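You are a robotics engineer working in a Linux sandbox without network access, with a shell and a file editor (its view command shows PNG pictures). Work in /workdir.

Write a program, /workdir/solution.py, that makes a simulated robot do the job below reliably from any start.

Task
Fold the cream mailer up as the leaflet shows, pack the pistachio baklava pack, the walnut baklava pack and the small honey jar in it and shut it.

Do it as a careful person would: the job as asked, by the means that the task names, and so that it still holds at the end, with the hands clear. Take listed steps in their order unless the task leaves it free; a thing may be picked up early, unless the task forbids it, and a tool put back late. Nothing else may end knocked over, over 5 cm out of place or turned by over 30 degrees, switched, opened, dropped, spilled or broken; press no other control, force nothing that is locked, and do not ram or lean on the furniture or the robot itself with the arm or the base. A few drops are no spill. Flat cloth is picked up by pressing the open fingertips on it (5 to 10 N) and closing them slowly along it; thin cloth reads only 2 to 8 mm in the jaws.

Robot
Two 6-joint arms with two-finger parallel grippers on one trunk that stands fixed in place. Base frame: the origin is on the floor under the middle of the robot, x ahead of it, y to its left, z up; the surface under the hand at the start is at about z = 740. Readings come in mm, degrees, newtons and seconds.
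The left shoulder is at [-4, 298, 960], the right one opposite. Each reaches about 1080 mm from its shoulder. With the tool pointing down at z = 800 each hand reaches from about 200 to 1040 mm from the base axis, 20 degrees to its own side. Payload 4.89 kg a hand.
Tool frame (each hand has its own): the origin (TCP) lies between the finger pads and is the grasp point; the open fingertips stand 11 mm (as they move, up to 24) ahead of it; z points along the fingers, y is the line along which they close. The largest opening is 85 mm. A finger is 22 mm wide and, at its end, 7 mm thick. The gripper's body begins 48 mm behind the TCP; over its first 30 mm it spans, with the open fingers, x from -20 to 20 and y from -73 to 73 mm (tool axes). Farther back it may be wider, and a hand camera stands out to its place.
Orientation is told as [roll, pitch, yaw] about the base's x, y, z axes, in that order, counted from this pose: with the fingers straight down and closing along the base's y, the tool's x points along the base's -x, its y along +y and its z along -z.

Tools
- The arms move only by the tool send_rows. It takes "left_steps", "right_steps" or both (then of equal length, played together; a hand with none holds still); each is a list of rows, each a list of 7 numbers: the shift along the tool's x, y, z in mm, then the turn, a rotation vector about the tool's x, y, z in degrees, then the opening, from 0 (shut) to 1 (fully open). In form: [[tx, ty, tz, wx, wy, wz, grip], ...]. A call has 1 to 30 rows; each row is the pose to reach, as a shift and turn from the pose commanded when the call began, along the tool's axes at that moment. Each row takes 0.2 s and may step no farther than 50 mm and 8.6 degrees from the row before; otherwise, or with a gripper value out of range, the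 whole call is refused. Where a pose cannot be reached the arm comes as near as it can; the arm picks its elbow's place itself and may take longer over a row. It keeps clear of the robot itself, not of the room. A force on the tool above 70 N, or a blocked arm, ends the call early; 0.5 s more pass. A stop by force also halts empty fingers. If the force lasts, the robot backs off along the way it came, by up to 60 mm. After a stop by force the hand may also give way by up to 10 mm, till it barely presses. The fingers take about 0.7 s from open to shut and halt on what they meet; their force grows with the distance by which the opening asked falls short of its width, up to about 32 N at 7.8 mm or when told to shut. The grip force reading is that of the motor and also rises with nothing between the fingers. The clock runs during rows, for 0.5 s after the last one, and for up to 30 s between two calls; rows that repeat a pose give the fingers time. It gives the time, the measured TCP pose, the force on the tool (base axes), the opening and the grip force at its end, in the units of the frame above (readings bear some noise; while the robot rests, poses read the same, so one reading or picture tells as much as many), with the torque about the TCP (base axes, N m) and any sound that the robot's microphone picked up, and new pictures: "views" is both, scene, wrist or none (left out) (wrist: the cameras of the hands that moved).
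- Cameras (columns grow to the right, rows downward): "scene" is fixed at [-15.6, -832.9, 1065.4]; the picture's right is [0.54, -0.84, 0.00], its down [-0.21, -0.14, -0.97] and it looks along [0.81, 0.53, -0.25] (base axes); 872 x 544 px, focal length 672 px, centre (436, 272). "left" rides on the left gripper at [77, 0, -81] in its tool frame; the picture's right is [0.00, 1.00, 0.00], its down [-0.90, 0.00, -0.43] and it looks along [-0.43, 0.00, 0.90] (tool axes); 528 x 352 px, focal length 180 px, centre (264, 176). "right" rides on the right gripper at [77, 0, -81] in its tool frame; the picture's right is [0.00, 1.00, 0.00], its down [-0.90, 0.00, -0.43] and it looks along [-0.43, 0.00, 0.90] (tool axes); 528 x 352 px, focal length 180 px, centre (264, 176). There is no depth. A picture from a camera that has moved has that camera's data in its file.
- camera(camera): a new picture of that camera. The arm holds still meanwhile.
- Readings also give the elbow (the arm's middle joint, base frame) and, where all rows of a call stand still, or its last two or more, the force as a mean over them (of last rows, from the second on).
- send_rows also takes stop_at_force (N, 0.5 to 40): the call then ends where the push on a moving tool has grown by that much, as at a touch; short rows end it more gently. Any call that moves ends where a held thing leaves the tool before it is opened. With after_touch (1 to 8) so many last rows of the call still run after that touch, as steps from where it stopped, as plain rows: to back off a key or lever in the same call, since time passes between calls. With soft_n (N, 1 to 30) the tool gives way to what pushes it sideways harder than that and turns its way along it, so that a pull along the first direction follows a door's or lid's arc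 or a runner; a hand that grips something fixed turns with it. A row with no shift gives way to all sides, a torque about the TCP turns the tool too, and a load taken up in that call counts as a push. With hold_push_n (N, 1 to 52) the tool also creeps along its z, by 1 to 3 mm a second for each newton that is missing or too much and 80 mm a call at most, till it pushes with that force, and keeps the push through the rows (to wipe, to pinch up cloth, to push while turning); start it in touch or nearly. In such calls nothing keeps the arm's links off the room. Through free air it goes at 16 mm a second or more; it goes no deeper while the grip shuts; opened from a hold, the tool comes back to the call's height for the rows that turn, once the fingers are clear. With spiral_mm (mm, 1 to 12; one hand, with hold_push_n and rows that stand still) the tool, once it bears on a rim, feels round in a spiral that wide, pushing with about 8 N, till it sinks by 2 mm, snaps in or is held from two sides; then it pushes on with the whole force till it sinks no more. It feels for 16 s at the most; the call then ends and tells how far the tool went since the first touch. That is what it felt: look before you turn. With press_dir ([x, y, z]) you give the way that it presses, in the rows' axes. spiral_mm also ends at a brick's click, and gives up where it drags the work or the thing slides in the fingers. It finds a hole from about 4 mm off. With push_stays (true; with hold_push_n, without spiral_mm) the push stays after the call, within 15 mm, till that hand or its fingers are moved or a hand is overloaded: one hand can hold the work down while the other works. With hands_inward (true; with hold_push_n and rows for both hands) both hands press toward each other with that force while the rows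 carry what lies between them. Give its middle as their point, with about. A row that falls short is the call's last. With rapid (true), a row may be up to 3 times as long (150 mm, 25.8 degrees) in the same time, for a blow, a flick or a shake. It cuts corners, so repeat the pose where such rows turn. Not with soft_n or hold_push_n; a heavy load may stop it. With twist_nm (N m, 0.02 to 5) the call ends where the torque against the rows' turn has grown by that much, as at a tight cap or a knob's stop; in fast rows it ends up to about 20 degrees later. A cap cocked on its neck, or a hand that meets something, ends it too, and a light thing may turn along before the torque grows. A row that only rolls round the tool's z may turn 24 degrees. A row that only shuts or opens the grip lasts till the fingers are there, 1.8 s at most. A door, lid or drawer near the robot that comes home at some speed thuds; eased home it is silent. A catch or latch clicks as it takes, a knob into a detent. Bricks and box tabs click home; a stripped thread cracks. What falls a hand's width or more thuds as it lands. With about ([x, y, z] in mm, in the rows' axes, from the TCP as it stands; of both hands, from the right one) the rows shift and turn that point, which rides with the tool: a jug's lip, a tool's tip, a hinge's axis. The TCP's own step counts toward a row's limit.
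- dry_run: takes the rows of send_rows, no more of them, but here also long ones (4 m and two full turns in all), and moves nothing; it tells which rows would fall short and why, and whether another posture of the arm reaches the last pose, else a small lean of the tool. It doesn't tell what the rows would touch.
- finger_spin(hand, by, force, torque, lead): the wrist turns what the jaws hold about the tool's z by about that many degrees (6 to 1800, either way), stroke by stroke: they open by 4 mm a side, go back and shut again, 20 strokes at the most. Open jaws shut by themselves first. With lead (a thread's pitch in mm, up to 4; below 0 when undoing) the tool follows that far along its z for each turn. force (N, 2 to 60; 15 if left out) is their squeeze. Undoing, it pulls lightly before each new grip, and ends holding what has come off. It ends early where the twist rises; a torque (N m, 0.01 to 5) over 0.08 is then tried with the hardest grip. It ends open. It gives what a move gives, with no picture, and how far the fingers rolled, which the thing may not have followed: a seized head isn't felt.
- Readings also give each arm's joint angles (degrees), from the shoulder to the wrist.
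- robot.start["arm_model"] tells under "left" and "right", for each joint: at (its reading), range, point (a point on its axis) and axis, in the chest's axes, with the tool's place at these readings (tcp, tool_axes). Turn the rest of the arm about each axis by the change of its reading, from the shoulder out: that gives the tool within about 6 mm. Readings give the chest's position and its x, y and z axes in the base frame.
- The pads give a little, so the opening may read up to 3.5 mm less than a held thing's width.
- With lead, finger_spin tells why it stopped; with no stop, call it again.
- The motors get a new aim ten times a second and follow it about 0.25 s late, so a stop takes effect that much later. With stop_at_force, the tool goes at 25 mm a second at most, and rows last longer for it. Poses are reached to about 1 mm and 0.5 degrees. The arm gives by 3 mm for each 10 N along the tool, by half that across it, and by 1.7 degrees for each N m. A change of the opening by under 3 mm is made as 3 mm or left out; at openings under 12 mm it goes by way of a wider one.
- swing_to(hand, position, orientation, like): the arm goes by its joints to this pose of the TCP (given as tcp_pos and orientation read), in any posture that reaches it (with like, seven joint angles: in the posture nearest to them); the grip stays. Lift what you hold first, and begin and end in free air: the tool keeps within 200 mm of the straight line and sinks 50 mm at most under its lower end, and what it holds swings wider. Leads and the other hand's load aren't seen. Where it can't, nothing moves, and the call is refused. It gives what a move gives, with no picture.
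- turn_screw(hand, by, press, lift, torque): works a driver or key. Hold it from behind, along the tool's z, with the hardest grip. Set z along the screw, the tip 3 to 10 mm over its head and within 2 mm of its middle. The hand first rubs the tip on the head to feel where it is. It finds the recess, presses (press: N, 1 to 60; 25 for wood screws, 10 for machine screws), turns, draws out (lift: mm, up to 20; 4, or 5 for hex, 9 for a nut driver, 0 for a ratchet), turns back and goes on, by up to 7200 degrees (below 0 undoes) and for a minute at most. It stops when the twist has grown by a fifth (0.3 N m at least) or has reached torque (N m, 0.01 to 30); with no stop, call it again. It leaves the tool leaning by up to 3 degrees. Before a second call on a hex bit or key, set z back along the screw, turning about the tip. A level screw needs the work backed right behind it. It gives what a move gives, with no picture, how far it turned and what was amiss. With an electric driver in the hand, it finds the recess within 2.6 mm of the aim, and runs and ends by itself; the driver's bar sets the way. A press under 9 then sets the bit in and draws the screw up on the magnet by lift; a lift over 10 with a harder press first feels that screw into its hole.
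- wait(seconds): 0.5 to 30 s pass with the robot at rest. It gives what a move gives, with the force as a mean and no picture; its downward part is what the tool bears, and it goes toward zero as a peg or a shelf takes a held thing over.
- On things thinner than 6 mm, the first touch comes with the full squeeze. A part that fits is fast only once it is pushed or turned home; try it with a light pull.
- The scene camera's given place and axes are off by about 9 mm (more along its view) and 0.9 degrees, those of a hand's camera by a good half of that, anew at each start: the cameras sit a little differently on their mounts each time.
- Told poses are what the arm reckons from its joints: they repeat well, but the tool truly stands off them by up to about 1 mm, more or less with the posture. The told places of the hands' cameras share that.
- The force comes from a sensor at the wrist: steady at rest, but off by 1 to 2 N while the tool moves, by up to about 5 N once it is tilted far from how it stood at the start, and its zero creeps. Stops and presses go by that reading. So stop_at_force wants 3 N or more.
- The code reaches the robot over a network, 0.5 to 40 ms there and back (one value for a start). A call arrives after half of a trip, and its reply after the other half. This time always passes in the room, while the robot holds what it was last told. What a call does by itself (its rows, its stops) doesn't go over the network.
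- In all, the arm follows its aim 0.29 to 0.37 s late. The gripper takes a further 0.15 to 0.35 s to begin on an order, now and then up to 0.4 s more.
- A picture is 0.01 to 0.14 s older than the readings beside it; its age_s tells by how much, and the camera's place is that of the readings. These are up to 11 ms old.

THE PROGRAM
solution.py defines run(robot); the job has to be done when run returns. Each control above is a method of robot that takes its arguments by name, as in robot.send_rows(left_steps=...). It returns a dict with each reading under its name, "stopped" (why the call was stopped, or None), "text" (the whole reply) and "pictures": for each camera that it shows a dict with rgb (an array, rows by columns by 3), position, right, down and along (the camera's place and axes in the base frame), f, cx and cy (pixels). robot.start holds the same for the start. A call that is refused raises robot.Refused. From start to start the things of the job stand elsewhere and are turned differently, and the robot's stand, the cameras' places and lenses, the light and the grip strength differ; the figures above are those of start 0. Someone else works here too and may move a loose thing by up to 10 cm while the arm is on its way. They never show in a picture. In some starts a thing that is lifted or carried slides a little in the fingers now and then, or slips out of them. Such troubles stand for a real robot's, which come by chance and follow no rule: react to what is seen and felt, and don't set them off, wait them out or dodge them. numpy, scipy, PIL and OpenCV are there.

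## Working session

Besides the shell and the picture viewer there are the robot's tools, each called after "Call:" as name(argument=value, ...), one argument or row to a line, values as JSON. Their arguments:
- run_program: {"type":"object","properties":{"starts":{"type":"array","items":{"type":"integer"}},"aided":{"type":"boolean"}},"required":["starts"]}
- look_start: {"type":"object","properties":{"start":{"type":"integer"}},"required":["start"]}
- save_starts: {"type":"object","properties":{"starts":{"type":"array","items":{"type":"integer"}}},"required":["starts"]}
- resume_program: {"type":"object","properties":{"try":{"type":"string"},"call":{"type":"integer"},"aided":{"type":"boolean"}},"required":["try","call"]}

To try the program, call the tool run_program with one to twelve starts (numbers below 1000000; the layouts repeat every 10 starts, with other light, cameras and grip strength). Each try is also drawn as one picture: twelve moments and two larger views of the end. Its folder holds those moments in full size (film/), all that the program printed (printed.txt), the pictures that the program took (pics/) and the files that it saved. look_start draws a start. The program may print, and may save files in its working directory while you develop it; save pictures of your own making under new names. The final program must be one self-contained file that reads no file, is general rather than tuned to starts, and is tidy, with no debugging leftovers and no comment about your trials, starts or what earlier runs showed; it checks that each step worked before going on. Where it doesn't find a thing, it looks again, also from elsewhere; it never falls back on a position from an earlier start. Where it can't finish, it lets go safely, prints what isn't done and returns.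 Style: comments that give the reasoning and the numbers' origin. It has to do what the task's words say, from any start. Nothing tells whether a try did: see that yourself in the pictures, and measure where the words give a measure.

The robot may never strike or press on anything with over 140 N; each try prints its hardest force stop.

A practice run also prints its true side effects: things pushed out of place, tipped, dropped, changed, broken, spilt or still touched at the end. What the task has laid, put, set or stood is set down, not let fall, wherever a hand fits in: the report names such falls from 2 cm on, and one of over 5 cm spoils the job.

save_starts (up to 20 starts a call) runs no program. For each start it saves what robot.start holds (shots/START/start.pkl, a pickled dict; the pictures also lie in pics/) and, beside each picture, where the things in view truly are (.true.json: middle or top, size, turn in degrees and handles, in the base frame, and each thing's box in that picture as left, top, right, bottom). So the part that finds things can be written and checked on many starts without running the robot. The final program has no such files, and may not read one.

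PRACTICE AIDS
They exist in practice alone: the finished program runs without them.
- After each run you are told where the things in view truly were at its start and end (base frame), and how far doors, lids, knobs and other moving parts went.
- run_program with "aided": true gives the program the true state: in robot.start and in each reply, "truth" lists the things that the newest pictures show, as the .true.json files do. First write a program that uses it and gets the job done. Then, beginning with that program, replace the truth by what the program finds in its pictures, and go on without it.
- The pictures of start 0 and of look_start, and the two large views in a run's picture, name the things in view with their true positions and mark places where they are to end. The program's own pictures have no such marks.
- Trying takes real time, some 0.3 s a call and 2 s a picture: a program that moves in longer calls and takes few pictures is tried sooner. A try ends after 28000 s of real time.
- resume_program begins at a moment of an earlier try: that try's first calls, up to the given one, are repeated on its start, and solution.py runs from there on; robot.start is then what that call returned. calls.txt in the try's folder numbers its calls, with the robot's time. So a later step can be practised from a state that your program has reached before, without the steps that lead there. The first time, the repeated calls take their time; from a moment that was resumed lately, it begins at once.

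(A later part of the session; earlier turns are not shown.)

```bash
cd /workdir; wc -l src/*.py; cat dev/steps.sh
```

```text
   192 src/10_geom.py
    75 src/20_card.py
    24 src/25_push.py
   211 src/30_vision.py
   112 src/35_items.py
   138 src/37_folded.py
   150 src/40_arms.py
   200 src/45_moves.py
   270 src/50_scene.py
   158 src/55_carry.py
   517 src/60_job.py
    22 src/70_run.py
  2069 total
START="survey choose_places put_things_ready"
FOLD="fold_up"
PACK="j.pack(PISTACHIO) j.pack(WALNUT) j.pack(JAR)"
ALL="$START $FOLD $PACK shut"
```

```bash
cd /workdir; cat src/10_geom.py src/40_arms.py
```

```text
import re
from collections import namedtuple
from functools import partial
from itertools import product

import cv2
import numpy as np
from scipy.optimize import least_squares
from scipy.spatial import cKDTree
from scipy.spatial.transform import Rotation

# ---------------------------------------------------------------- geometry (mm, degrees)

X, Y, Z = np.eye(3)
TABLE = 740.0
HANDS = ('left', 'right')
OTHER = {'left': 'right', 'right': 'left'}
HAND_OF = {-1: 'left', 1: 'right'}      # each hand works on its own side of the box
TOOL_DOWN = np.diag([-1.0, 1.0, -1.0])  # tool axes at orientation [0, 0, 0]


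class Trouble(Exception):
    """A step cannot be finished."""


def first(items):
    return items[0]


def last(items):
    return items[-1]


def norm(v):
    return float(np.linalg.norm(v))


def apart(a, b):
    """Shift and turn from one pose (x, y, yaw) on the table to another."""
    return np.r_[b[:2] - a[:2], wrap(b[2] - a[2])]


def unit(v):
    return np.asarray(v, float) / norm(v)


def wrap(angle, period=360):
    return (angle + period / 2) % period - period / 2


def turn(axis, angle):
    return cv2.Rodrigues(unit(axis) * np.radians(angle))[0]


def turn_vector(R):
    return Rotation.from_matrix(R).as_rotvec(degrees=True)


def axes_from(along, camera):
    """Tool axes with the fingers pointing `along` and the camera's side toward `camera`."""
    z = unit(along)
    x = unit(np.asarray(camera, float) - z * (z @ camera))
    return np.column_stack([x, np.cross(z, x), z])


def leaning(direction, angle):
    """Finger direction that is `angle` off straight down, toward a level direction."""
    a = np.radians(angle)
    return unit([direction[0], direction[1], 0]) * np.sin(a) - Z * np.cos(a)


def on_table(pose, points):
    """Base-frame place of points given relative to a pose (x, y, yaw) on the table."""
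    return np.asarray(points, float) @ turn(Z, pose[2]).T + [pose[0], pose[1], TABLE]


def relative(pose, points):
    return (np.asarray(points, float) - [pose[0], pose[1], TABLE]) @ turn(Z, pose[2])


def along_outline(corners, spacing):
    """Points along a closed counter-clockwise outline, and their outward normals."""
    points, normals = [], []
    for a, b in zip(corners, np.roll(corners, -1, axis=0)):
        n = max(1, round(norm(b - a) / spacing))
        d = unit(b - a)
        points += [a + (b - a) * (i + 0.5) / n for i in range(n)]
        normals += [(d[1], -d[0])] * n
    return np.array(points), np.array(normals)


def depth_in(corners, points):
    """How far plane points lie inside a convex counter-clockwise outline (below 0: outside)."""
    sides = np.roll(corners, -1, axis=0) - corners
    inward = sides[:, ::-1] * [-1, 1] / np.linalg.norm(sides, axis=1, keepdims=True)
    return (points[..., :2] @ inward.T - (corners * inward).sum(1)).min(-1)


# ---------------------------------------------------------------- the arms
# Lengths from the arm model: upper arm 425, forearm 392, then offsets of 134 and 100,
# and 242 from the last wrist joint to the TCP.

SHOULDER = {'left': np.array([60.0, 420, 960]), 'right': np.array([60.0, -420, 960])}
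WRIST_SIDE = {'left': -134.0, 'right': 134.0}
FULL_STRETCH = 425.0 + 392.0
ARM_RADIUS = 60.0       # with the joints' caps


def wrist_link(hand, tcp, along):
    """Direction of the 100 mm wrist link, and the forearm's end as seen from the shoulder."""
    wrist = tcp - 242 * along - SHOULDER[hand]
    side = WRIST_SIDE[hand]
    swing = np.arctan2(wrist[1], wrist[0]) - np.arcsin(side / max(140, norm(wrist[:2])))
    across = np.array([-np.sin(swing), np.cos(swing), 0])
    link = unit(np.cross(along, across))
    return link, wrist - side * across - 100 * link


def stretch(hand, tcp, R):
    return norm(wrist_link(hand, tcp, R[:, 2])[1])


def spare_reach(hand, tcp, R):
    """How far the arm is from fully stretched, its wrist from the column under the shoulder, and
    (fourfold) the hand from the forearm.

    dry_run shows the wrist to meet that column within 175 mm, a little sooner lower down, and the
    hand to meet the forearm within 64 mm of its middle line, which takes a sharply bent wrist.
    """
    link, end = wrist_link(hand, tcp, R[:, 2])
    spare = min(FULL_STRETCH - 3 - norm(end), norm([*end[:2], max(end[2], 0)]) - 175 + 0.1 * min(end[2], 0))
    if (SHOULDER[hand] + end - tcp) @ R[:, 2] > -170:
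        spare = min(spare, 4 * (distance_to_hand(arm_points(hand, tcp, R)[9:13], tcp, R, 85) - 60))
    return spare


def arm_points(hand, tcp, R):
    """Points on the middle line of the wrist's links and the forearm, with the elbow up."""
    link, end = wrist_link(hand, tcp, R[:, 2])
    span = min(norm(end), FULL_STRETCH)
    toward = (425 ** 2 - 392 ** 2 + span ** 2) / (2 * span)
    up = unit(Z - unit(end) * unit(end)[2])
    elbow = unit(end) * toward + up * np.sqrt(max(425 ** 2 - toward ** 2, 0))
    wrist = tcp - 242 * R[:, 2]
    joints = [wrist - 15 * R[:, 2], wrist - 100 * link, SHOULDER[hand] + end, SHOULDER[hand] + elbow]
    return np.vstack([np.linspace(a, b, n) for a, b, n in zip(joints, joints[1:], (4, 5, 12))])


def spin_of(hand, tcp, R):
    """Angle of the last joint: 0 with the camera toward the arm, stops at 175 either way."""
    back = -wrist_link(hand, tcp, R[:, 2])[0]
    return np.degrees(np.arctan2(np.cross(back, R[:, 0]) @ R[:, 2], back @ R[:, 0]))


def with_spin(hand, tcp, along, spin):
    return axes_from(along, turn(along, spin) @ -wrist_link(hand, tcp, along)[0])


def tip_ahead(gap):
    """Fingertips ahead of the TCP: 11 when open, 24 when shut, on links 57.5 long."""
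    return np.sqrt(57.5 ** 2 - (gap / 2 - 5.5) ** 2) - 33.1


CAMERA_MOUNT = np.array([77.0, 0, -81])
BOX_CORNERS = np.array([(x, y, z) for x in (-1, 1) for y in (-1, 1) for z in (-1, 1)], float)


def gripper_parts(gap):
    """The hand as boxes (middle, axes, half sizes) in the tool frame, from its silhouette."""
    def block(x0, x1, half_y, z0, z1):
        return (np.array([x0 + x1, 0, z0 + z1]) / 2, np.eye(3),
                np.array([(x1 - x0) / 2, half_y, (z1 - z0) / 2]))

    def bar(a, b, half_x, half_y):
        a, b = np.r_[0, a], np.r_[0, b]
        return (a + b) / 2, axes_from(b - a, X), np.array([half_x, half_y, norm(b - a) / 2])

    parts = []
    y, tip = gap / 2, tip_ahead(gap)
    knuckle_y, knuckle_z = 57 + 5.5 * np.sqrt(gap / 85), -65 - 24.5 * gap / 85
    for s in (1, -1):
        parts += [bar((s * (y + 4), tip), (s * (y + 4), tip - 38), 11, 4),              # pad
                  bar((s * (y + 10), tip - 6), (s * (y + 10), tip - 45), 9, 3.5),        # its back
                  bar((s * (y + 3), tip - 43), (s * (y + 30), tip - 53), 13, 6.5),       # links
                  bar((s * (y + 25.5), tip - 51), (s * (knuckle_y + 2), knuckle_z - 4), 13, 6),
                  bar((s * (y + 7.5), tip - 41), (s * 13, -80), 18.5, 6),
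                  bar((s * (knuckle_y + 4), knuckle_z), (s * 30, -84), 13, 8)]
    tilted = turn(Y, -25)
    return parts + [block(-14, 14, 25, -65, -48), block(-15, 15, 42, -100, -62),        # palm
                    block(-36, 36, 36, -250, -100), block(-53, -29, 15, -121, -79),     # wrist, plug
                    (np.array([52.0, 0, -112]), tilted, np.array([22.0, 8, 6])),        # camera's arm
                    (np.array([80.0, 0, -96]), tilted, np.array([14.0, 15, 14]))]       # camera


# ---------------------------------------------------------------- moving

def blend(hand, start, end, stride, degrees=8.0):
    """Poses from `start` to `end`, `stride` mm and `degrees` apart at most.

    The finger direction and the last joint are blended, so that joint never meets its stop.
    """
    (p0, R0), (p1, R1) = start, end
    spins = spin_of(hand, p0, R0), spin_of(hand, p1, R1)
    change = turn_vector(R0.T @ R1)
    count = int(max(1, np.ceil(norm(p1 - p0) / stride), np.ceil(norm(change) / degrees)))
    while True:
        poses = []
        for u in np.arange(1, count + 1) / count:
            p = p0 + (p1 - p0) * u
            if norm(change) < 20 and abs(spins[1] - spins[0]) < 90:
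                poses.append((p, R0 @ cv2.Rodrigues(np.radians(change) * u)[0]))
            else:
                along = unit(R0[:, 2] + (R1[:, 2] - R0[:, 2]) * u)
                poses.append((p, with_spin(hand, p, along, spins[0] + (spins[1] - spins[0]) * u)))
        turns = [norm(turn_vector(a[1].T @ b[1])) for a, b in zip([start] + poses, poses)]
        if max(turns) <= 8.3 or count > 200:        # a row may turn 8.6 degrees
            return poses
        count += 1 + count // 8


def distance_to_hand(points, tcp, R, gap):
    """Least distance from the points to the hand."""
    local = (points - tcp) @ R
    local = local[np.linalg.norm(local - [0, 0, -100], axis=1) < 230]
    least = 80.0
    for middle, axes, half in gripper_parts(gap) if len(local) else ():
        beyond = np.maximum(abs((local - middle) @ axes) - half, 0)
        least = min(least, np.sqrt((beyond ** 2).sum(1).min()))
    return least


def hand_points(tcp, R, gap):
    """Points on the hand: the corners of its parts and the thirds of their long edges."""
    spots = np.vstack([BOX_CORNERS, BOX_CORNERS * [1, 1, 1 / 3]])
    return tcp + np.vstack([m + (spots * half) @ axes.T for m, axes, half in gripper_parts(gap)]) @ R.T


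class Arms:
    """The robot's controls in terms of base-frame poses (TCP, axes) and openings in mm."""

    def __init__(self, robot):
        self.robot = robot
        self.readings = dict(robot.start)
        self.aim = {hand: self.pose(hand) for hand in HANDS}
        self.opening = {hand: min(self.gap(hand), 85.0) for hand in HANDS}
        self.load = {hand: None for hand in HANDS}      # points of what it carries, in tool axes
        self.fix = {camera: np.zeros(6) for camera in (*HANDS, 'scene')}
        self.clicks = 0         # heard so far
        self.jolts = 0          # calls so far that ended at the robot's own force limit

    def take(self, reply):
        self.readings.update({k: v for k, v in reply.items() if v is not None})
        self.clicks += str(reply.get('heard')).count('click')
        self.jolts += bool(re.search('its limit|blocked', str(reply.get('stopped'))))
        return reply

    def pose(self, hand):
        tilt = Rotation.from_euler('xyz', self.readings[hand + '_orientation'], degrees=True)
        return np.array(self.readings[hand + '_tcp_pos'], float), tilt.as_matrix() @ TOOL_DOWN

    def gap(self, hand):
        return float(self.readings[hand + '_finger_gap'])

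    def force(self, hand):
        return np.array(self.readings[hand + '_ft_force'], float)

    def grips(self, hand):
        """Whether something keeps the fingers from closing as far as they were told."""
        return self.gap(hand) > self.opening[hand] + 2

    def has_lost(self, hand):
        return self.load[hand] is not None and not self.grips(hand)

    def view(self, camera, picture=None):
        if picture is None:
            picture = self.take(self.robot.camera(camera=camera))['pictures'][camera]
        hands = {hand: (*self.pose(hand), self.gap(hand)) for hand in HANDS}
        return View(camera, picture, hands, self.fix[camera])

    def steps(self, hand, way, stride):
        """Rows (TCP, axes, opening) through poses (TCP, axes[, opening]), `stride` mm apart."""
        steps, here, opening = [], self.aim[hand], self.opening[hand]
        for tcp, R, *asked in way:
            part = blend(hand, here, (tcp, R), stride)
            openings = np.linspace(opening, asked[0] if asked else opening, len(part) + 1)[1:]
            steps += [(*pose, g) for pose, g in zip(part, openings)]
            here, opening = (tcp, R), openings[-1]
        return steps

    def play(self, steps, **options):
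        """Send equally many rows for one hand or both, in as few calls as there may be."""
        done, total = 0, len(next(iter(steps.values())))
        while done < total:
            # A turn vector is only clear below 180 degrees, so a long turn takes two calls.
            end = next((i for i in range(done, total) if i - done == 30 or any(
                norm(turn_vector(self.aim[hand][1].T @ steps[hand][i][1])) > 160 for hand in steps)), total)
            for hand in steps:
                p0, R0 = self.aim[hand]
                options[hand + '_steps'] = [
                    np.r_[R0.T @ (p - p0), turn_vector(R0.T @ R), np.clip(g / 85, 0, 1)].tolist()
                    for p, R, g in steps[hand][done:end]]
            reply = self.take(self.robot.send_rows(**options))
            stopped = reply['stopped']
            if stopped:
                row = re.search(r'stopped in row (\d+)', reply['text'])
                end = min(end, done + int(row.group(1))) if row else end
            for hand in steps:
                *aim, self.opening[hand] = steps[hand][end - 1]
                self.aim[hand] = self.pose(hand) if stopped or 'hold_push_n' in options else tuple(aim)
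            done = total if stopped else end
            if 'left the tool' in str(stopped) and not any(map(self.has_lost, steps)):
                # Card that slides out from between the fingers passes for a lost load: go on from there.
                steps = {hand: self.steps(hand, rows[end - 1:end], 12) + rows[end:] for hand, rows in steps.items()}
                done, total = 0, min(map(len, steps.values()))
        return reply

    def move(self, hand, way, stride=20.0, rest=0, **options):
        """Go through poses, then stay for `rest` rows."""
        steps = self.steps(hand, way, stride)
        last = steps[-1] if steps else (*self.aim[hand], self.opening[hand])
        return self.play({hand: steps + [last] * rest}, **options)

    def fly(self, hand, way, stride=45.0, rest=1):
        """Move through free air, where the pose reached is the best reckoning of the aim."""
        reply = self.move(hand, way, stride, rest)
        self.aim[hand] = self.pose(hand)
        return reply

    def wait(self, seconds):
        self.take(self.robot.wait(seconds=seconds))

    def grip(self, hand, opening):
        return self.move(hand, [(*self.aim[hand], opening)])

    def shift(self, hand, by, stride=20.0):
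        tcp, R = self.aim[hand]
        return self.fly(hand, [(tcp + by, R)], stride)

    def press(self, hand, newtons, rows=7):
        """From just above the work, press down and keep pressing while the other hand moves."""
        down = (self.aim[hand][1].T @ -Z).tolist()
        return self.move(hand, [], rest=rows, hold_push_n=newtons, press_dir=down, push_stays=True)
```

```bash
cd /workdir; cat src/45_moves.py src/50_scene.py
```

```text
# ---------------------------------------------------------------- the folds, as hand poses
# All are given for the right hand in the box frame and mirrored for the left. The finger and
# camera directions come from a search for the widest clearance between the hand's boxes and
# the card, within both arms' reach.
#
# A crease springs back by 0.455 of its bend plus 4 degrees (measured by bending and letting
# go), so a wall has to be bent to about 150 degrees to stay upright.

EDGE_Y = -32.0      # the table's edge under the blank: the front wall and a strip hang over it


def on_panel(angles, name, x, y):
    """A point of a panel's outer face (as placed in the flat blank), and the way into the card."""
    R, t = placed(angles)[name]
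    return R @ [x, y, 0] + t, R[:, 2]


def pushing(keys, name, angle, angles=None):
    """Hand pose that holds a panel at `angle`; keys: (angle, x, y, fingers, camera)."""
    (x, y), R = between(keys, angle)
    return fingertip_on(*on_panel({**(angles or {}), name: angle}, name, x, y), R), R


def pressing(x, y, R, gap=0.0, height=0.0):
    """Hand pose with the fingertips on the lying card at (x, y), or `height` above it."""
    return fingertip_on(np.array([x, y, CARD + height]), -Z, R, gap), R


def from_front(lean):
    return axes_from(leaning(Y, lean), -Y)


# A side wall only rolls in between walls that stand at 83 to 91.5 degrees: the ears of a wall
# that leans out jam its top, and a wall that leans in catches its inner layer. These are the
# angles to which the hands go for that; hand and wall give by 9 (front) and 19 (back) of them.
OVERBEND = {'back': 165, 'front': 160}

# The hand slips under the wing like a spatula and works in toward the back wall itself.
BACK_KEYS = [(42, 77, 128, -0.86, -0.25, -0.45, -0.25, -0.52, 0.82),
             (60, 77, 113, -0.87, -0.29, -0.40, -0.03, -0.73, 0.68),
             (90, 76, 106, -0.81, -0.29, -0.51, 0.05, -0.90, 0.43),
             (120, 55, 106, -0.69, -0.33, -0.65, 0.32, -0.94, 0.14),
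             (150, 40, 106, -0.60, -0.31, -0.74, 0.54, -0.83, -0.10)]
FRONT_HAND = from_front(47)
FRONT_KEYS = [(angle, -14, y, *FRONT_HAND[:, 2], *FRONT_HAND[:, 0]) for angle, y in ((30, -107), (90, -101))]
FRONT_HOLD = pressing(46, 16, axes_from((-0.48, 0.16, -0.86), (0.22, -0.93, -0.29)))
FLOOR_HOLD = pressing(24, 9, axes_from((-0.38, 0.17, -0.91), (0.75, -0.51, -0.41)))
WALL_KEYS = {'back': BACK_KEYS, 'front': [(a, 55, -103, -0.2, 0.25, -0.95, 0, -1, 0) for a in (0, 1)]}

# The fingertips circle an ear's crease: (angle, radius, height, fingers, camera). They stay low,
# as a push high up tips the wall until the ear digs into the floor. The ear leads by 17 degrees.
EAR_KEYS = {'back ear': [(-50, 76, 26, -0.50, 0.53, -0.68, 0.3, -0.6, -0.7),
                         (-25, 58, 21, -0.55, 0.48, -0.68, 0.3, -0.7, -0.7),
                         (30, 49, 18, -0.48, 0.37, -0.79, 0.3, -0.8, -0.6),
                         (90, 42, 14, -0.30, 0.28, -0.91, 0.5, -0.8, -0.4),
                         (148, 42, 15, -0.35, 0.33, -0.88, 0.4, -0.8, -0.4)],
            'front ear': [(-62, 46, 22, -0.12, 0.15, -0.98, 0, -1, 0),
                          (0, 42, 16, -0.15, 0.15, -0.98, 0, -1, 0),
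                          (90, 42, 14, -0.28, 0.08, -0.96, 0, -1, 0),
                          (148, 42, 14, -0.36, -0.06, -0.93, 0, -1, 0)]}


def round_ear(name, angle):
    (radius, height), R = between(EAR_KEYS[name], angle)
    tips = ([EAR_X, WALL_Y, height] + turn(Z, -angle) @ X * radius) * [1, 1 if name == 'back ear' else -1, 1]
    return tips - tip_ahead(0) * R[:, 2], R


def see_saw(edge_y, tilt):
    """Open fingers astride the table's edge: one tips the blank up, the other lays it down again.

    The overbent lid later meets this hand and is bent back a little, which makes room.
    """
    tcp, R = pressing(0, -2, turn(Z, 30) @ from_front(58), 85, 0.5)
    return edge_y * Y + turn(X, tilt) @ tcp, turn(X, tilt) @ R


def jaws(inner_x, gap, y, z, lean, yaw=0):
    """Pose and opening with the tip of the inner pad, the one toward the box, at (inner_x, y, z)."""
    R = turn(Z, yaw) @ from_front(lean)
    return np.array([inner_x, y, z]) + turn(Z, yaw) @ X * gap / 2 - tip_ahead(gap) * R[:, 2], R, gap


# One finger lifts the side from under its overhang and bends the top fold over; the other then
# comes down outside the wall and keeps it upright while the jaws shut on both layers.
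SIDE_LIFT = [jaws(*row) for row in (
    (152, 85, -49, -32, 50, -22), (152, 85, -49, -8, 50, -22), (151, 85, -49, 6, 50, -22),
    (144, 85, -49, 21, 50, -22), (133, 85, -48, 32, 50, -18), (120, 85, -46, 40, 50, -10), (108, 85, -45, 45, 48))]
SIDE_OVER = [jaws(*row) for row in (
    (108, 85, -41, 75, 43), (106, 85, -35, 110, 36), (91, 85, -32, 114, 33), (77, 85, -28, 111, 30),
    (59, 85, -20, 95, 26), (48, 78, -10, 76, 22), (45, 66, -2, 62, 20))]
SIDE_DOWN = [jaws(*row) for row in (
    (45, 54, 4, 52, 20), (47, 49, 8, 42, 20), (52, 44, 8, 30, 20), (60, 36, 8, 20, 20), (67, 29, 8, 13, 20))]
SIDE_PINCH = [jaws(80, 14, 8, 13, 20), jaws(89, 0, 8, 13, 20)]
STRIP_PRESS = pressing(86, 0, from_front(20), 0, 64)

WALL_GRIP = jaws(77, 26, -8, 44, 20)


# ---------------------------------------------------------------- packing and shutting, as hand poses

UPRIGHT = {'back': 90, 'front': 90, 'lid': -10,
           **{(name, s): 90 for name in ('front ear', 'back ear', 'outer', 'top', 'inner') for s in (1, -1)}}
WIDTH = {PISTACHIO: 44, WALNUT: 44, JAR: 42}
# The knuckles fit between the side walls only near the middle. So each pack is set down there
# and pushed aside, which leaves the jar a place and the wings 6 mm: (x set down, x pushed to).
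PACK_PLACES = {PISTACHIO: (-18, -52), WALNUT: (18, -7)}
JAR_X = 44


def holding(name, pose, tilt, level=0.0):
    """Base-frame hand pose round a thing; the fingers close along the pose's x and lean toward its y.

    The grip is high on the thing, so that the fingers' links stay above the box's walls.
    """
    R = turn(Z, pose[2]) @ from_front(tilt)
    tips = on_table(pose, [0, 7 * np.sin(np.radians(tilt)), level + (19 if name == JAR else 13)])
    return tips - tip_ahead(WIDTH[name]) * R[:, 2], R


def nudging(x):
    """Fingers a little apart, flat against the side of a pack whose middle is at x."""
    R = axes_from(leaning(Y, 8), X)
    return np.array([x + 22 + 11, -1, 15]) - tip_ahead(14) * R[:, 2], R, 14


def backstop(point, push, along, camera):
    """Shut fingertips against a wall, to keep the light box from sliding when pushed."""
    R = axes_from(along, camera)
    return fingertip_on(np.array(point), push, R), R


BACK_STOP = backstop([0, WALL_Y + CARD / 2, 45], -Y, (-0.4, -0.22, -0.89), (0.75, 0.65, 0))


def on_wing(wing, lid):
    """Jaws on a wing's upper corner, leaning 15 degrees away from the lid so as to clear the tuck."""
    F, t = placed({'back': 90, 'lid': lid, ('wing', 1): wing})['wing', 1]
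    R = F @ axes_from(turn(Z, -15) @ -Y, X)
    return F @ [WING_X + 26, LID_Y + 73, CARD / 2] + t - tip_ahead(0) * R[:, 2], R


# (wing, lid): the wings' roots pass between the side walls once the lid is at 22 degrees.
WING_PATH = [(25, 14), (70, 12), (96, 14), (95, 30), (93, 52)]


def astride_wing(wing, lid):
    """Jaws round the wing where it stands, but already turned as they will grip it: that saves reach."""
    (tcp, R), turned = on_wing(wing, lid), on_wing(*WING_PATH[0])[1]
    return tcp + tip_ahead(0) * (R[:, 2] - turned[:, 2]), turned


def from_aside(lean):
    """As from the front, but also pointing inward, which suits the far arm's reach."""
    return turn(X, lean) @ turn(Y, 18) @ from_front(0)


def rear_edge_at(point, lean):
    R = from_aside(lean)
    return point - R @ [-11, 0, tip_ahead(0)], R


def on_tuck(lid, tuck, lean, out):
    """The fingertips' rear edge on a spot of the tuck, `out` mm from its crease."""
    return rear_edge_at(on_panel({'back': 90, 'lid': lid, 'tuck': tuck}, 'tuck', 0, TUCK_Y + out)[0], lean)


# A push on the stiff tuck's face only shuts the lid, so the tuck is first bent over the front wall.
TUCK_OVER_WALL = [on_tuck(87, tuck, 10, 42) for tuck in (*range(-24, 69, 6), 50, 35, 20, 0, -25)]
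# (lid, tuck): the tuck's edge clears the front wall while the lid is short of 59 degrees.
TUCK_PATH = [(42, 36), (43, 64), (53, 92), (55, 119), (71, 114)]


def tuck_toggle(angles):
    """The fingers' side pushes the tuck's edge toward the lid's hinge, and comes back.

    As in a toggle, that raises the lid and bends the tuck to 119 degrees. The fingertips' places
    are (y, z); they start 16 mm or more below that edge and pass over the front wall.
    """
    low = on_panel({'back': 90, 'lid': 69, **angles}, 'tuck', 0, 282)[0][2] - 16
    places = [(y, min(z, low)) for y, z in ((-112, 78), (-99, 78), (-87, 62))]
    places += [(-76, 58), (-64, 68), (-34, 69), (-60, 82), (-80, 96), (-95, 100)]
    return [rear_edge_at(np.array([0, y, z]), 3) for y, z in places]


def on_lid(lid, out=95, lean=22, x=20):
    R = from_aside(lean)
    return fingertip_on(*on_panel({'back': 90, 'lid': lid}, 'lid', x, LID_Y + out), R), R


LID_HOLD = on_lid(88, 45, -8, 25)


def finely(path, step):
    """A table of angles with rows put in, so that none changes by more than `step` at a time."""
    path = np.array(path, float)
    return np.vstack([path[:1]] + [np.linspace(a, b, int(np.ceil(abs(b - a).max() / step)) + 1)[1:]
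                                   for a, b in zip(path, path[1:])])


# ---------------------------------------------------------------- knowing the scene, getting about

def panel_points(corners):
    low, high = corners.min(0), corners.max(0)
    grid = np.stack(np.meshgrid(*(np.arange(a + 5, b, 10) for a, b in zip(low, high))), -1).reshape(-1, 2)
    points = np.vstack([corners, along_outline(corners, 6)[0], grid[depth_in(corners, grid) > 3]])
    return np.c_[points, np.full(len(points), CARD / 2)]


PANEL_POINTS = {name: panel_points(panel[3]) for name, panel in PANELS.items()}


def card_points(angles):
    frames = placed(angles)
    return np.vstack([points @ frames[name][0].T + frames[name][1] for name, points in PANEL_POINTS.items()])


def thing_points(name, pose):
    shape = THINGS[name][0]
    rim = along_outline(convex(shape[:, :2]), 8)[0]
    return on_table(pose, prism(np.vstack([rim, rim / 2]), shape[:, 2].max()))


def robot_points(hand, pose, gap):
    """Points on a hand and on the skin of its wrist and forearm."""
    ball = np.vstack([np.eye(3), -np.eye(3), BOX_CORNERS / np.sqrt(3)])
    skin = arm_points(hand, *pose)[2:, None] + (ARM_RADIUS - 10) * ball
    return np.vstack([hand_points(*pose, gap), skin.reshape(-1, 3)])


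def arm_room(hand, pose, obstacles):
    return min(obstacles.query(arm_points(hand, *pose), distance_upper_bound=200)[0].min(), 200) - ARM_RADIUS


# (up, back toward the shoulder), shortest first; the upright lid is 230 mm high.
DETOURS = ((0, 0), (50, 0), (30, 60), (110, 30), (60, 140), (190, 70), (150, 200), (280, 130))

# Camera places in the box frame, from which the floor, the walls and the lid all show.
EYES = np.array([(140, -195, 225), (90, -170, 300), (180, -170, 230), (60, -240, 240)], float)
HIGH_EYES = np.array([(25, -115, 300), (50, -140, 330), (90, -170, 300)], float)     # to see what is in it


def looking(hand, target, distance, tilt, spin):
    """Hand pose that has a point in the part of the picture that the fingers leave free."""
    toward = unit([-0.27, 0, 1])
    while True:
        tcp = target + 250 * Z
        for _ in range(3):
            R = with_spin(hand, tcp, leaning(target - SHOULDER[hand], tilt), spin)
            tcp = target - R @ (CAMERA_MOUNT + distance * toward)
        if stretch(hand, tcp, R) < FULL_STRETCH - 30 or tilt > 55:
            return tcp, R
        tilt += 4


class Scene:
    """What is known of the table, the mailer and the things, and how the hands get about in it."""

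    def __init__(self, robot):
        self.arms = Arms(robot)
        self.box = None         # the mailer's pose
        self.angles = {}        # its creases; none listed lie flat
        self.edge = None        # a pose on the table's edge
        self.things = {}        # name: pose, while it stands on the table
        self.surveyed = []      # views of the table before anything was moved
        self.home = dict(self.arms.aim)

    def in_base(self, side, tcp, R, box=None):
        """Base-frame pose of a right-hand pose in the box frame, mirrored to `side`."""
        box = self.box if box is None else box
        tcp, R = mirrored(side, tcp, R)
        return on_table(box, tcp), turn(Z, box[2]) @ R

    def standing(self, card=None, without=None):
        """Points on the things and on the mailer (or on `card` in its stead)."""
        if card is None:
            card = [] if self.box is None else on_table(self.box, card_points(self.angles))
        return np.vstack([np.reshape(card, (-1, 3))] + [thing_points(name, pose) for name, pose in self.things.items()
                                                        if name != without])

    def straying(self, hand, pose, anywhere=False):
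        """How far the forearm swings out beyond where it began.

        As a rule that only counts where furniture may stand: beside the table and off the robot's base.
        """
        start, now = (arm_points(hand, *p)[9:] - SHOULDER[hand] for p in (self.home[hand], pose))
        outward = unit(np.cross(Z, start[0])) * np.sign(SHOULDER[hand][1])
        counts = np.linalg.norm(now[:, :2], axis=1) > 250
        if self.edge is not None:
            counts &= relative(self.edge, now + SHOULDER[hand])[:, 1] < 0
        return (now[counts | anywhere] @ outward).max(initial=0)

    def clearance(self, hand, pose, gap, obstacles):
        """Room round the hand, its load and its arm at a pose; below 0 where the arm cannot reach it."""
        points, rooms = hand_points(*pose, gap), [arm_room(hand, pose, obstacles)]
        if self.arms.load[hand] is not None:
            load = pose[0] + self.arms.load[hand] @ pose[1].T
            points = np.vstack([points, load])
            # A load stays over the table, so that it would not fall to the floor.
            rooms += [obstacles.query(load)[0].min(), relative(self.edge, load)[:, 1].min() + 20]
        over = points[:, 2] - TABLE
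        if self.edge is not None:
            over = np.maximum(over, -relative(self.edge, points)[:, 1])
        return min(*rooms, distance_to_hand(obstacles.data, *pose, gap), over.min(), 4 * spare_reach(hand, *pose))

    def obstacles(self, hand):
        other = OTHER[hand]
        return cKDTree(np.vstack([self.standing(), robot_points(other, self.arms.pose(other), self.arms.opening[other])]))

    def free_way(self, hand, tcp, R, gap):
        """Corners of the shortest of some detours to a pose that keeps the hand clear."""
        arms, obstacles = self.arms, self.obstacles(hand)
        start, end = arms.aim[hand], (tcp, R)
        gaps = {arms.opening[hand], gap}
        allowed = max(self.straying(hand, pose, anywhere=True) for pose in (start, end)) + 32

        def room(poses):
            return min(min(self.clearance(hand, pose, g, obstacles), allowed - self.straying(hand, pose))
                       for pose in poses for g in gaps)

        def eased(pose, up, back):
            homeward = unit((SHOULDER[hand] - pose[0]) * [1, 1, 0])
            return pose[0] + up * Z + back * homeward, pose[1]

        wanted = min(25, room([start, end]) - 2)
        best = (-1e9, None)
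        for (at_start, at_end), (up, back) in product(product((1, 0), repeat=2), DETOURS):
            corners = [eased(start, up, back * at_start), eased(end, up, back * at_end), end] if up else [end]
            poses = [p for a, b in zip([start] + corners, corners) for p in blend(hand, a, b, 18)]
            best = max(best, (room(poses), corners), key=first)
            if best[0] >= wanted:
                break
        if best[0] < min(wanted, 2):
            raise Trouble(f'the {hand} hand finds no free way')
        return [(*corner, gap) for corner in best[1]]

    def travel(self, hand, tcp, R, gap):
        """Take a hand to a pose, or as far as it gets before it loses its load."""
        for _ in range(3):
            self.arms.fly(hand, self.free_way(hand, tcp, R, gap), rest=2)
            if norm(self.arms.pose(hand)[0] - tcp) < 3 or self.arms.has_lost(hand):
                return
        raise Trouble(f'the {hand} hand does not get where it should')

    def look_at(self, spot, distance):
        """A view of a spot from the nearer hand, unless only the other one gets there without straying."""
        obstacles, options = cKDTree(self.standing()), []
        for hand, more, spin in product(HANDS, (0, 80), (0, 60, -60)):
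            pose = looking(hand, spot, distance + more, 15, spin)
            if self.clearance(hand, pose, 85, obstacles) > 30:
                options.append(((self.straying(hand, pose) > 15, hand != self.near_hand(spot), more), hand, pose))
        if not options:
            return []
        _, hand, pose = min(options, key=first)
        self.park(OTHER[hand])
        self.travel(hand, *pose, 85)
        return [self.arms.view(hand)]

    def park(self, hand):
        """Out of the other hand's way: high up and drawn back from the box toward its own shoulder."""
        work = self.home[hand][0] if self.box is None else self.box
        toward = np.r_[work[:2] - SHOULDER[hand][:2], 0]
        ahead = unit(toward)
        tcp = SHOULDER[hand] + np.clip(norm(toward) - 250, 350, 440) * ahead + 70 * Z
        self.travel(hand, tcp, with_spin(hand, tcp, leaning(ahead, 10), 0), 85)

    def spreads(self, doubted=()):
        """The creases that are free to move, and by how much they may fall short of what is noted."""
        rolled = [s for s in HAND_OF if self.angles.get(('inner', s), 0) > 70]
        locked = [(name, s) for s in rolled for name in ('outer', 'top', 'inner', 'front ear', 'back ear')]
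        locked += ['back', 'front'] if len(rolled) == 2 else []
        return {name: max(angle + 10, 30) if name in doubted else 8 for name, angle in self.angles.items()
                if name in doubted or name not in locked}

    def see_box(self, side, *doubted, eyes=EYES):
        """Look at the partly folded mailer from a front corner; note its pose and its folds."""
        hand = HAND_OF[side]
        for eye in eyes:
            R = axes_from([20, 10, 35] - eye, -Z) @ turn(Y, 18)
            pose = self.in_base(side, eye - R @ CAMERA_MOUNT, R)
            if self.clearance(hand, pose, 85, self.obstacles(hand)) < 15 or abs(spin_of(hand, *pose)) > 170:
                continue
            self.travel(hand, *pose, 85)
            view = self.arms.view(hand)
            fit = fit_mailer(view, self.box, self.angles, self.spreads(doubted))
            self.keep(hand, view, fit, doubted)     # dev
            if fit.match > 0.38:
                self.box, self.angles = fit.pose, dict(fit.angles)
                return view
        raise Trouble('the mailer is lost from sight')

    def near_hand(self, point):
        return min(HANDS, key=lambda hand: norm(point[:2] - SHOULDER[hand][:2]))

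    # ------------------------------------------------------------ the first survey

    def spot_blank(self):
        """A rough pose of the flat blank: from the pictures at hand, else by looking about."""
        pictures = self.arms.robot.start['pictures']
        found = [search_blank(self.arms.view(camera, pictures[camera]))
                 for camera in (*HANDS, 'scene') if camera in pictures]
        spots = [np.array([x, y, TABLE]) for x in (700, 900) for y in (0, -350, 350)]
        while True:
            for pose, _ in found:
                # Clutter matches up to 0.47, so it takes one good view or two that agree.
                if sum(match for other, match in found if norm(apart(pose, other) * [1, 1, 6]) < 90) > 0.55:
                    return pose
            if not spots:
                raise Trouble('the flat mailer is not to be seen')
            found += map(search_blank, self.look_at(spots.pop(0), 430))

    def see_blank(self, hand, distance=380, spin=0):
        """Look at the flat blank and note its pose; gives the view."""
        # A camera that is not yet trued up may be 15 mm off, so that less of the rim agrees.
        enough = 0.4 if self.arms.fix[hand].any() else 0.15
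        for attempt in range(4):
            middle = on_table(self.box, 60 * Y)
            self.travel(hand, *looking(hand, middle, distance + 25 * attempt, 0, spin - 30 * attempt), 85)
            view = self.arms.view(hand)
            fit = fit_blank(view, self.box)
            if fit[1] < 0.6:
                fit = max(fit, fit_blank(view, search_blank(view)[0]), key=last)
            if fit[1] > enough:
                self.box = fit[0]
                return view
        raise Trouble('the flat mailer is lost from sight')

    def survey(self):
        """Find the blank, true both hand cameras up on it, then find the edge and the things."""
        self.box = self.spot_blank()
        near = self.near_hand(self.box)
        seen = self.surveyed
        for hand in (OTHER[near], near):
            self.park(OTHER[hand])
            for _ in range(3):      # views that disagree mean that the blank was moved meanwhile
                views, poses = [], []
                for distance, spin in ((340, -65), (400, 0), (340, 65)):
                    views.append(self.see_blank(hand, distance, spin))
                    poses.append(self.box)
                fix, pose, misfit = calibrate(views, poses)
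                if misfit < 0.45:
                    break
            else:
                raise Trouble(f'the {hand} camera gives no steady view of the mailer')
            self.arms.fix[hand], self.box = fix, pose
            seen += views
        self.edge = find_table_edge(seen, self.box)
        if self.edge is None:
            raise Trouble("the table's edge is not to be seen")
        for name in THINGS:
            self.find(name, seen)

    def find(self, name, views=()):
        """Note a thing's pose: from the given views, else by looking along the table."""
        here = relative(self.edge, on_table(self.box, np.zeros(3)))[0]
        likely = 1 if name == JAR else -1
        spots = [on_table(self.edge, [here + side * x, y, 0])
                 for x, y in ((300, 150), (330, 330), (480, 150)) for side in (likely, -likely)]
        if name in self.things:
            spots.insert(0, on_table(self.things.pop(name), np.zeros(3)))
        while True:
            fits = [f for f in (find_thing(view, name, self.edge) for view in views) if f]
            if fits:
                self.things[name] = max(fits, key=last)[0]
                return self.things[name]
            if not spots:
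                raise Trouble(f'the {name} is not to be seen')
            views = self.look_at(spots.pop(0), 330)
```

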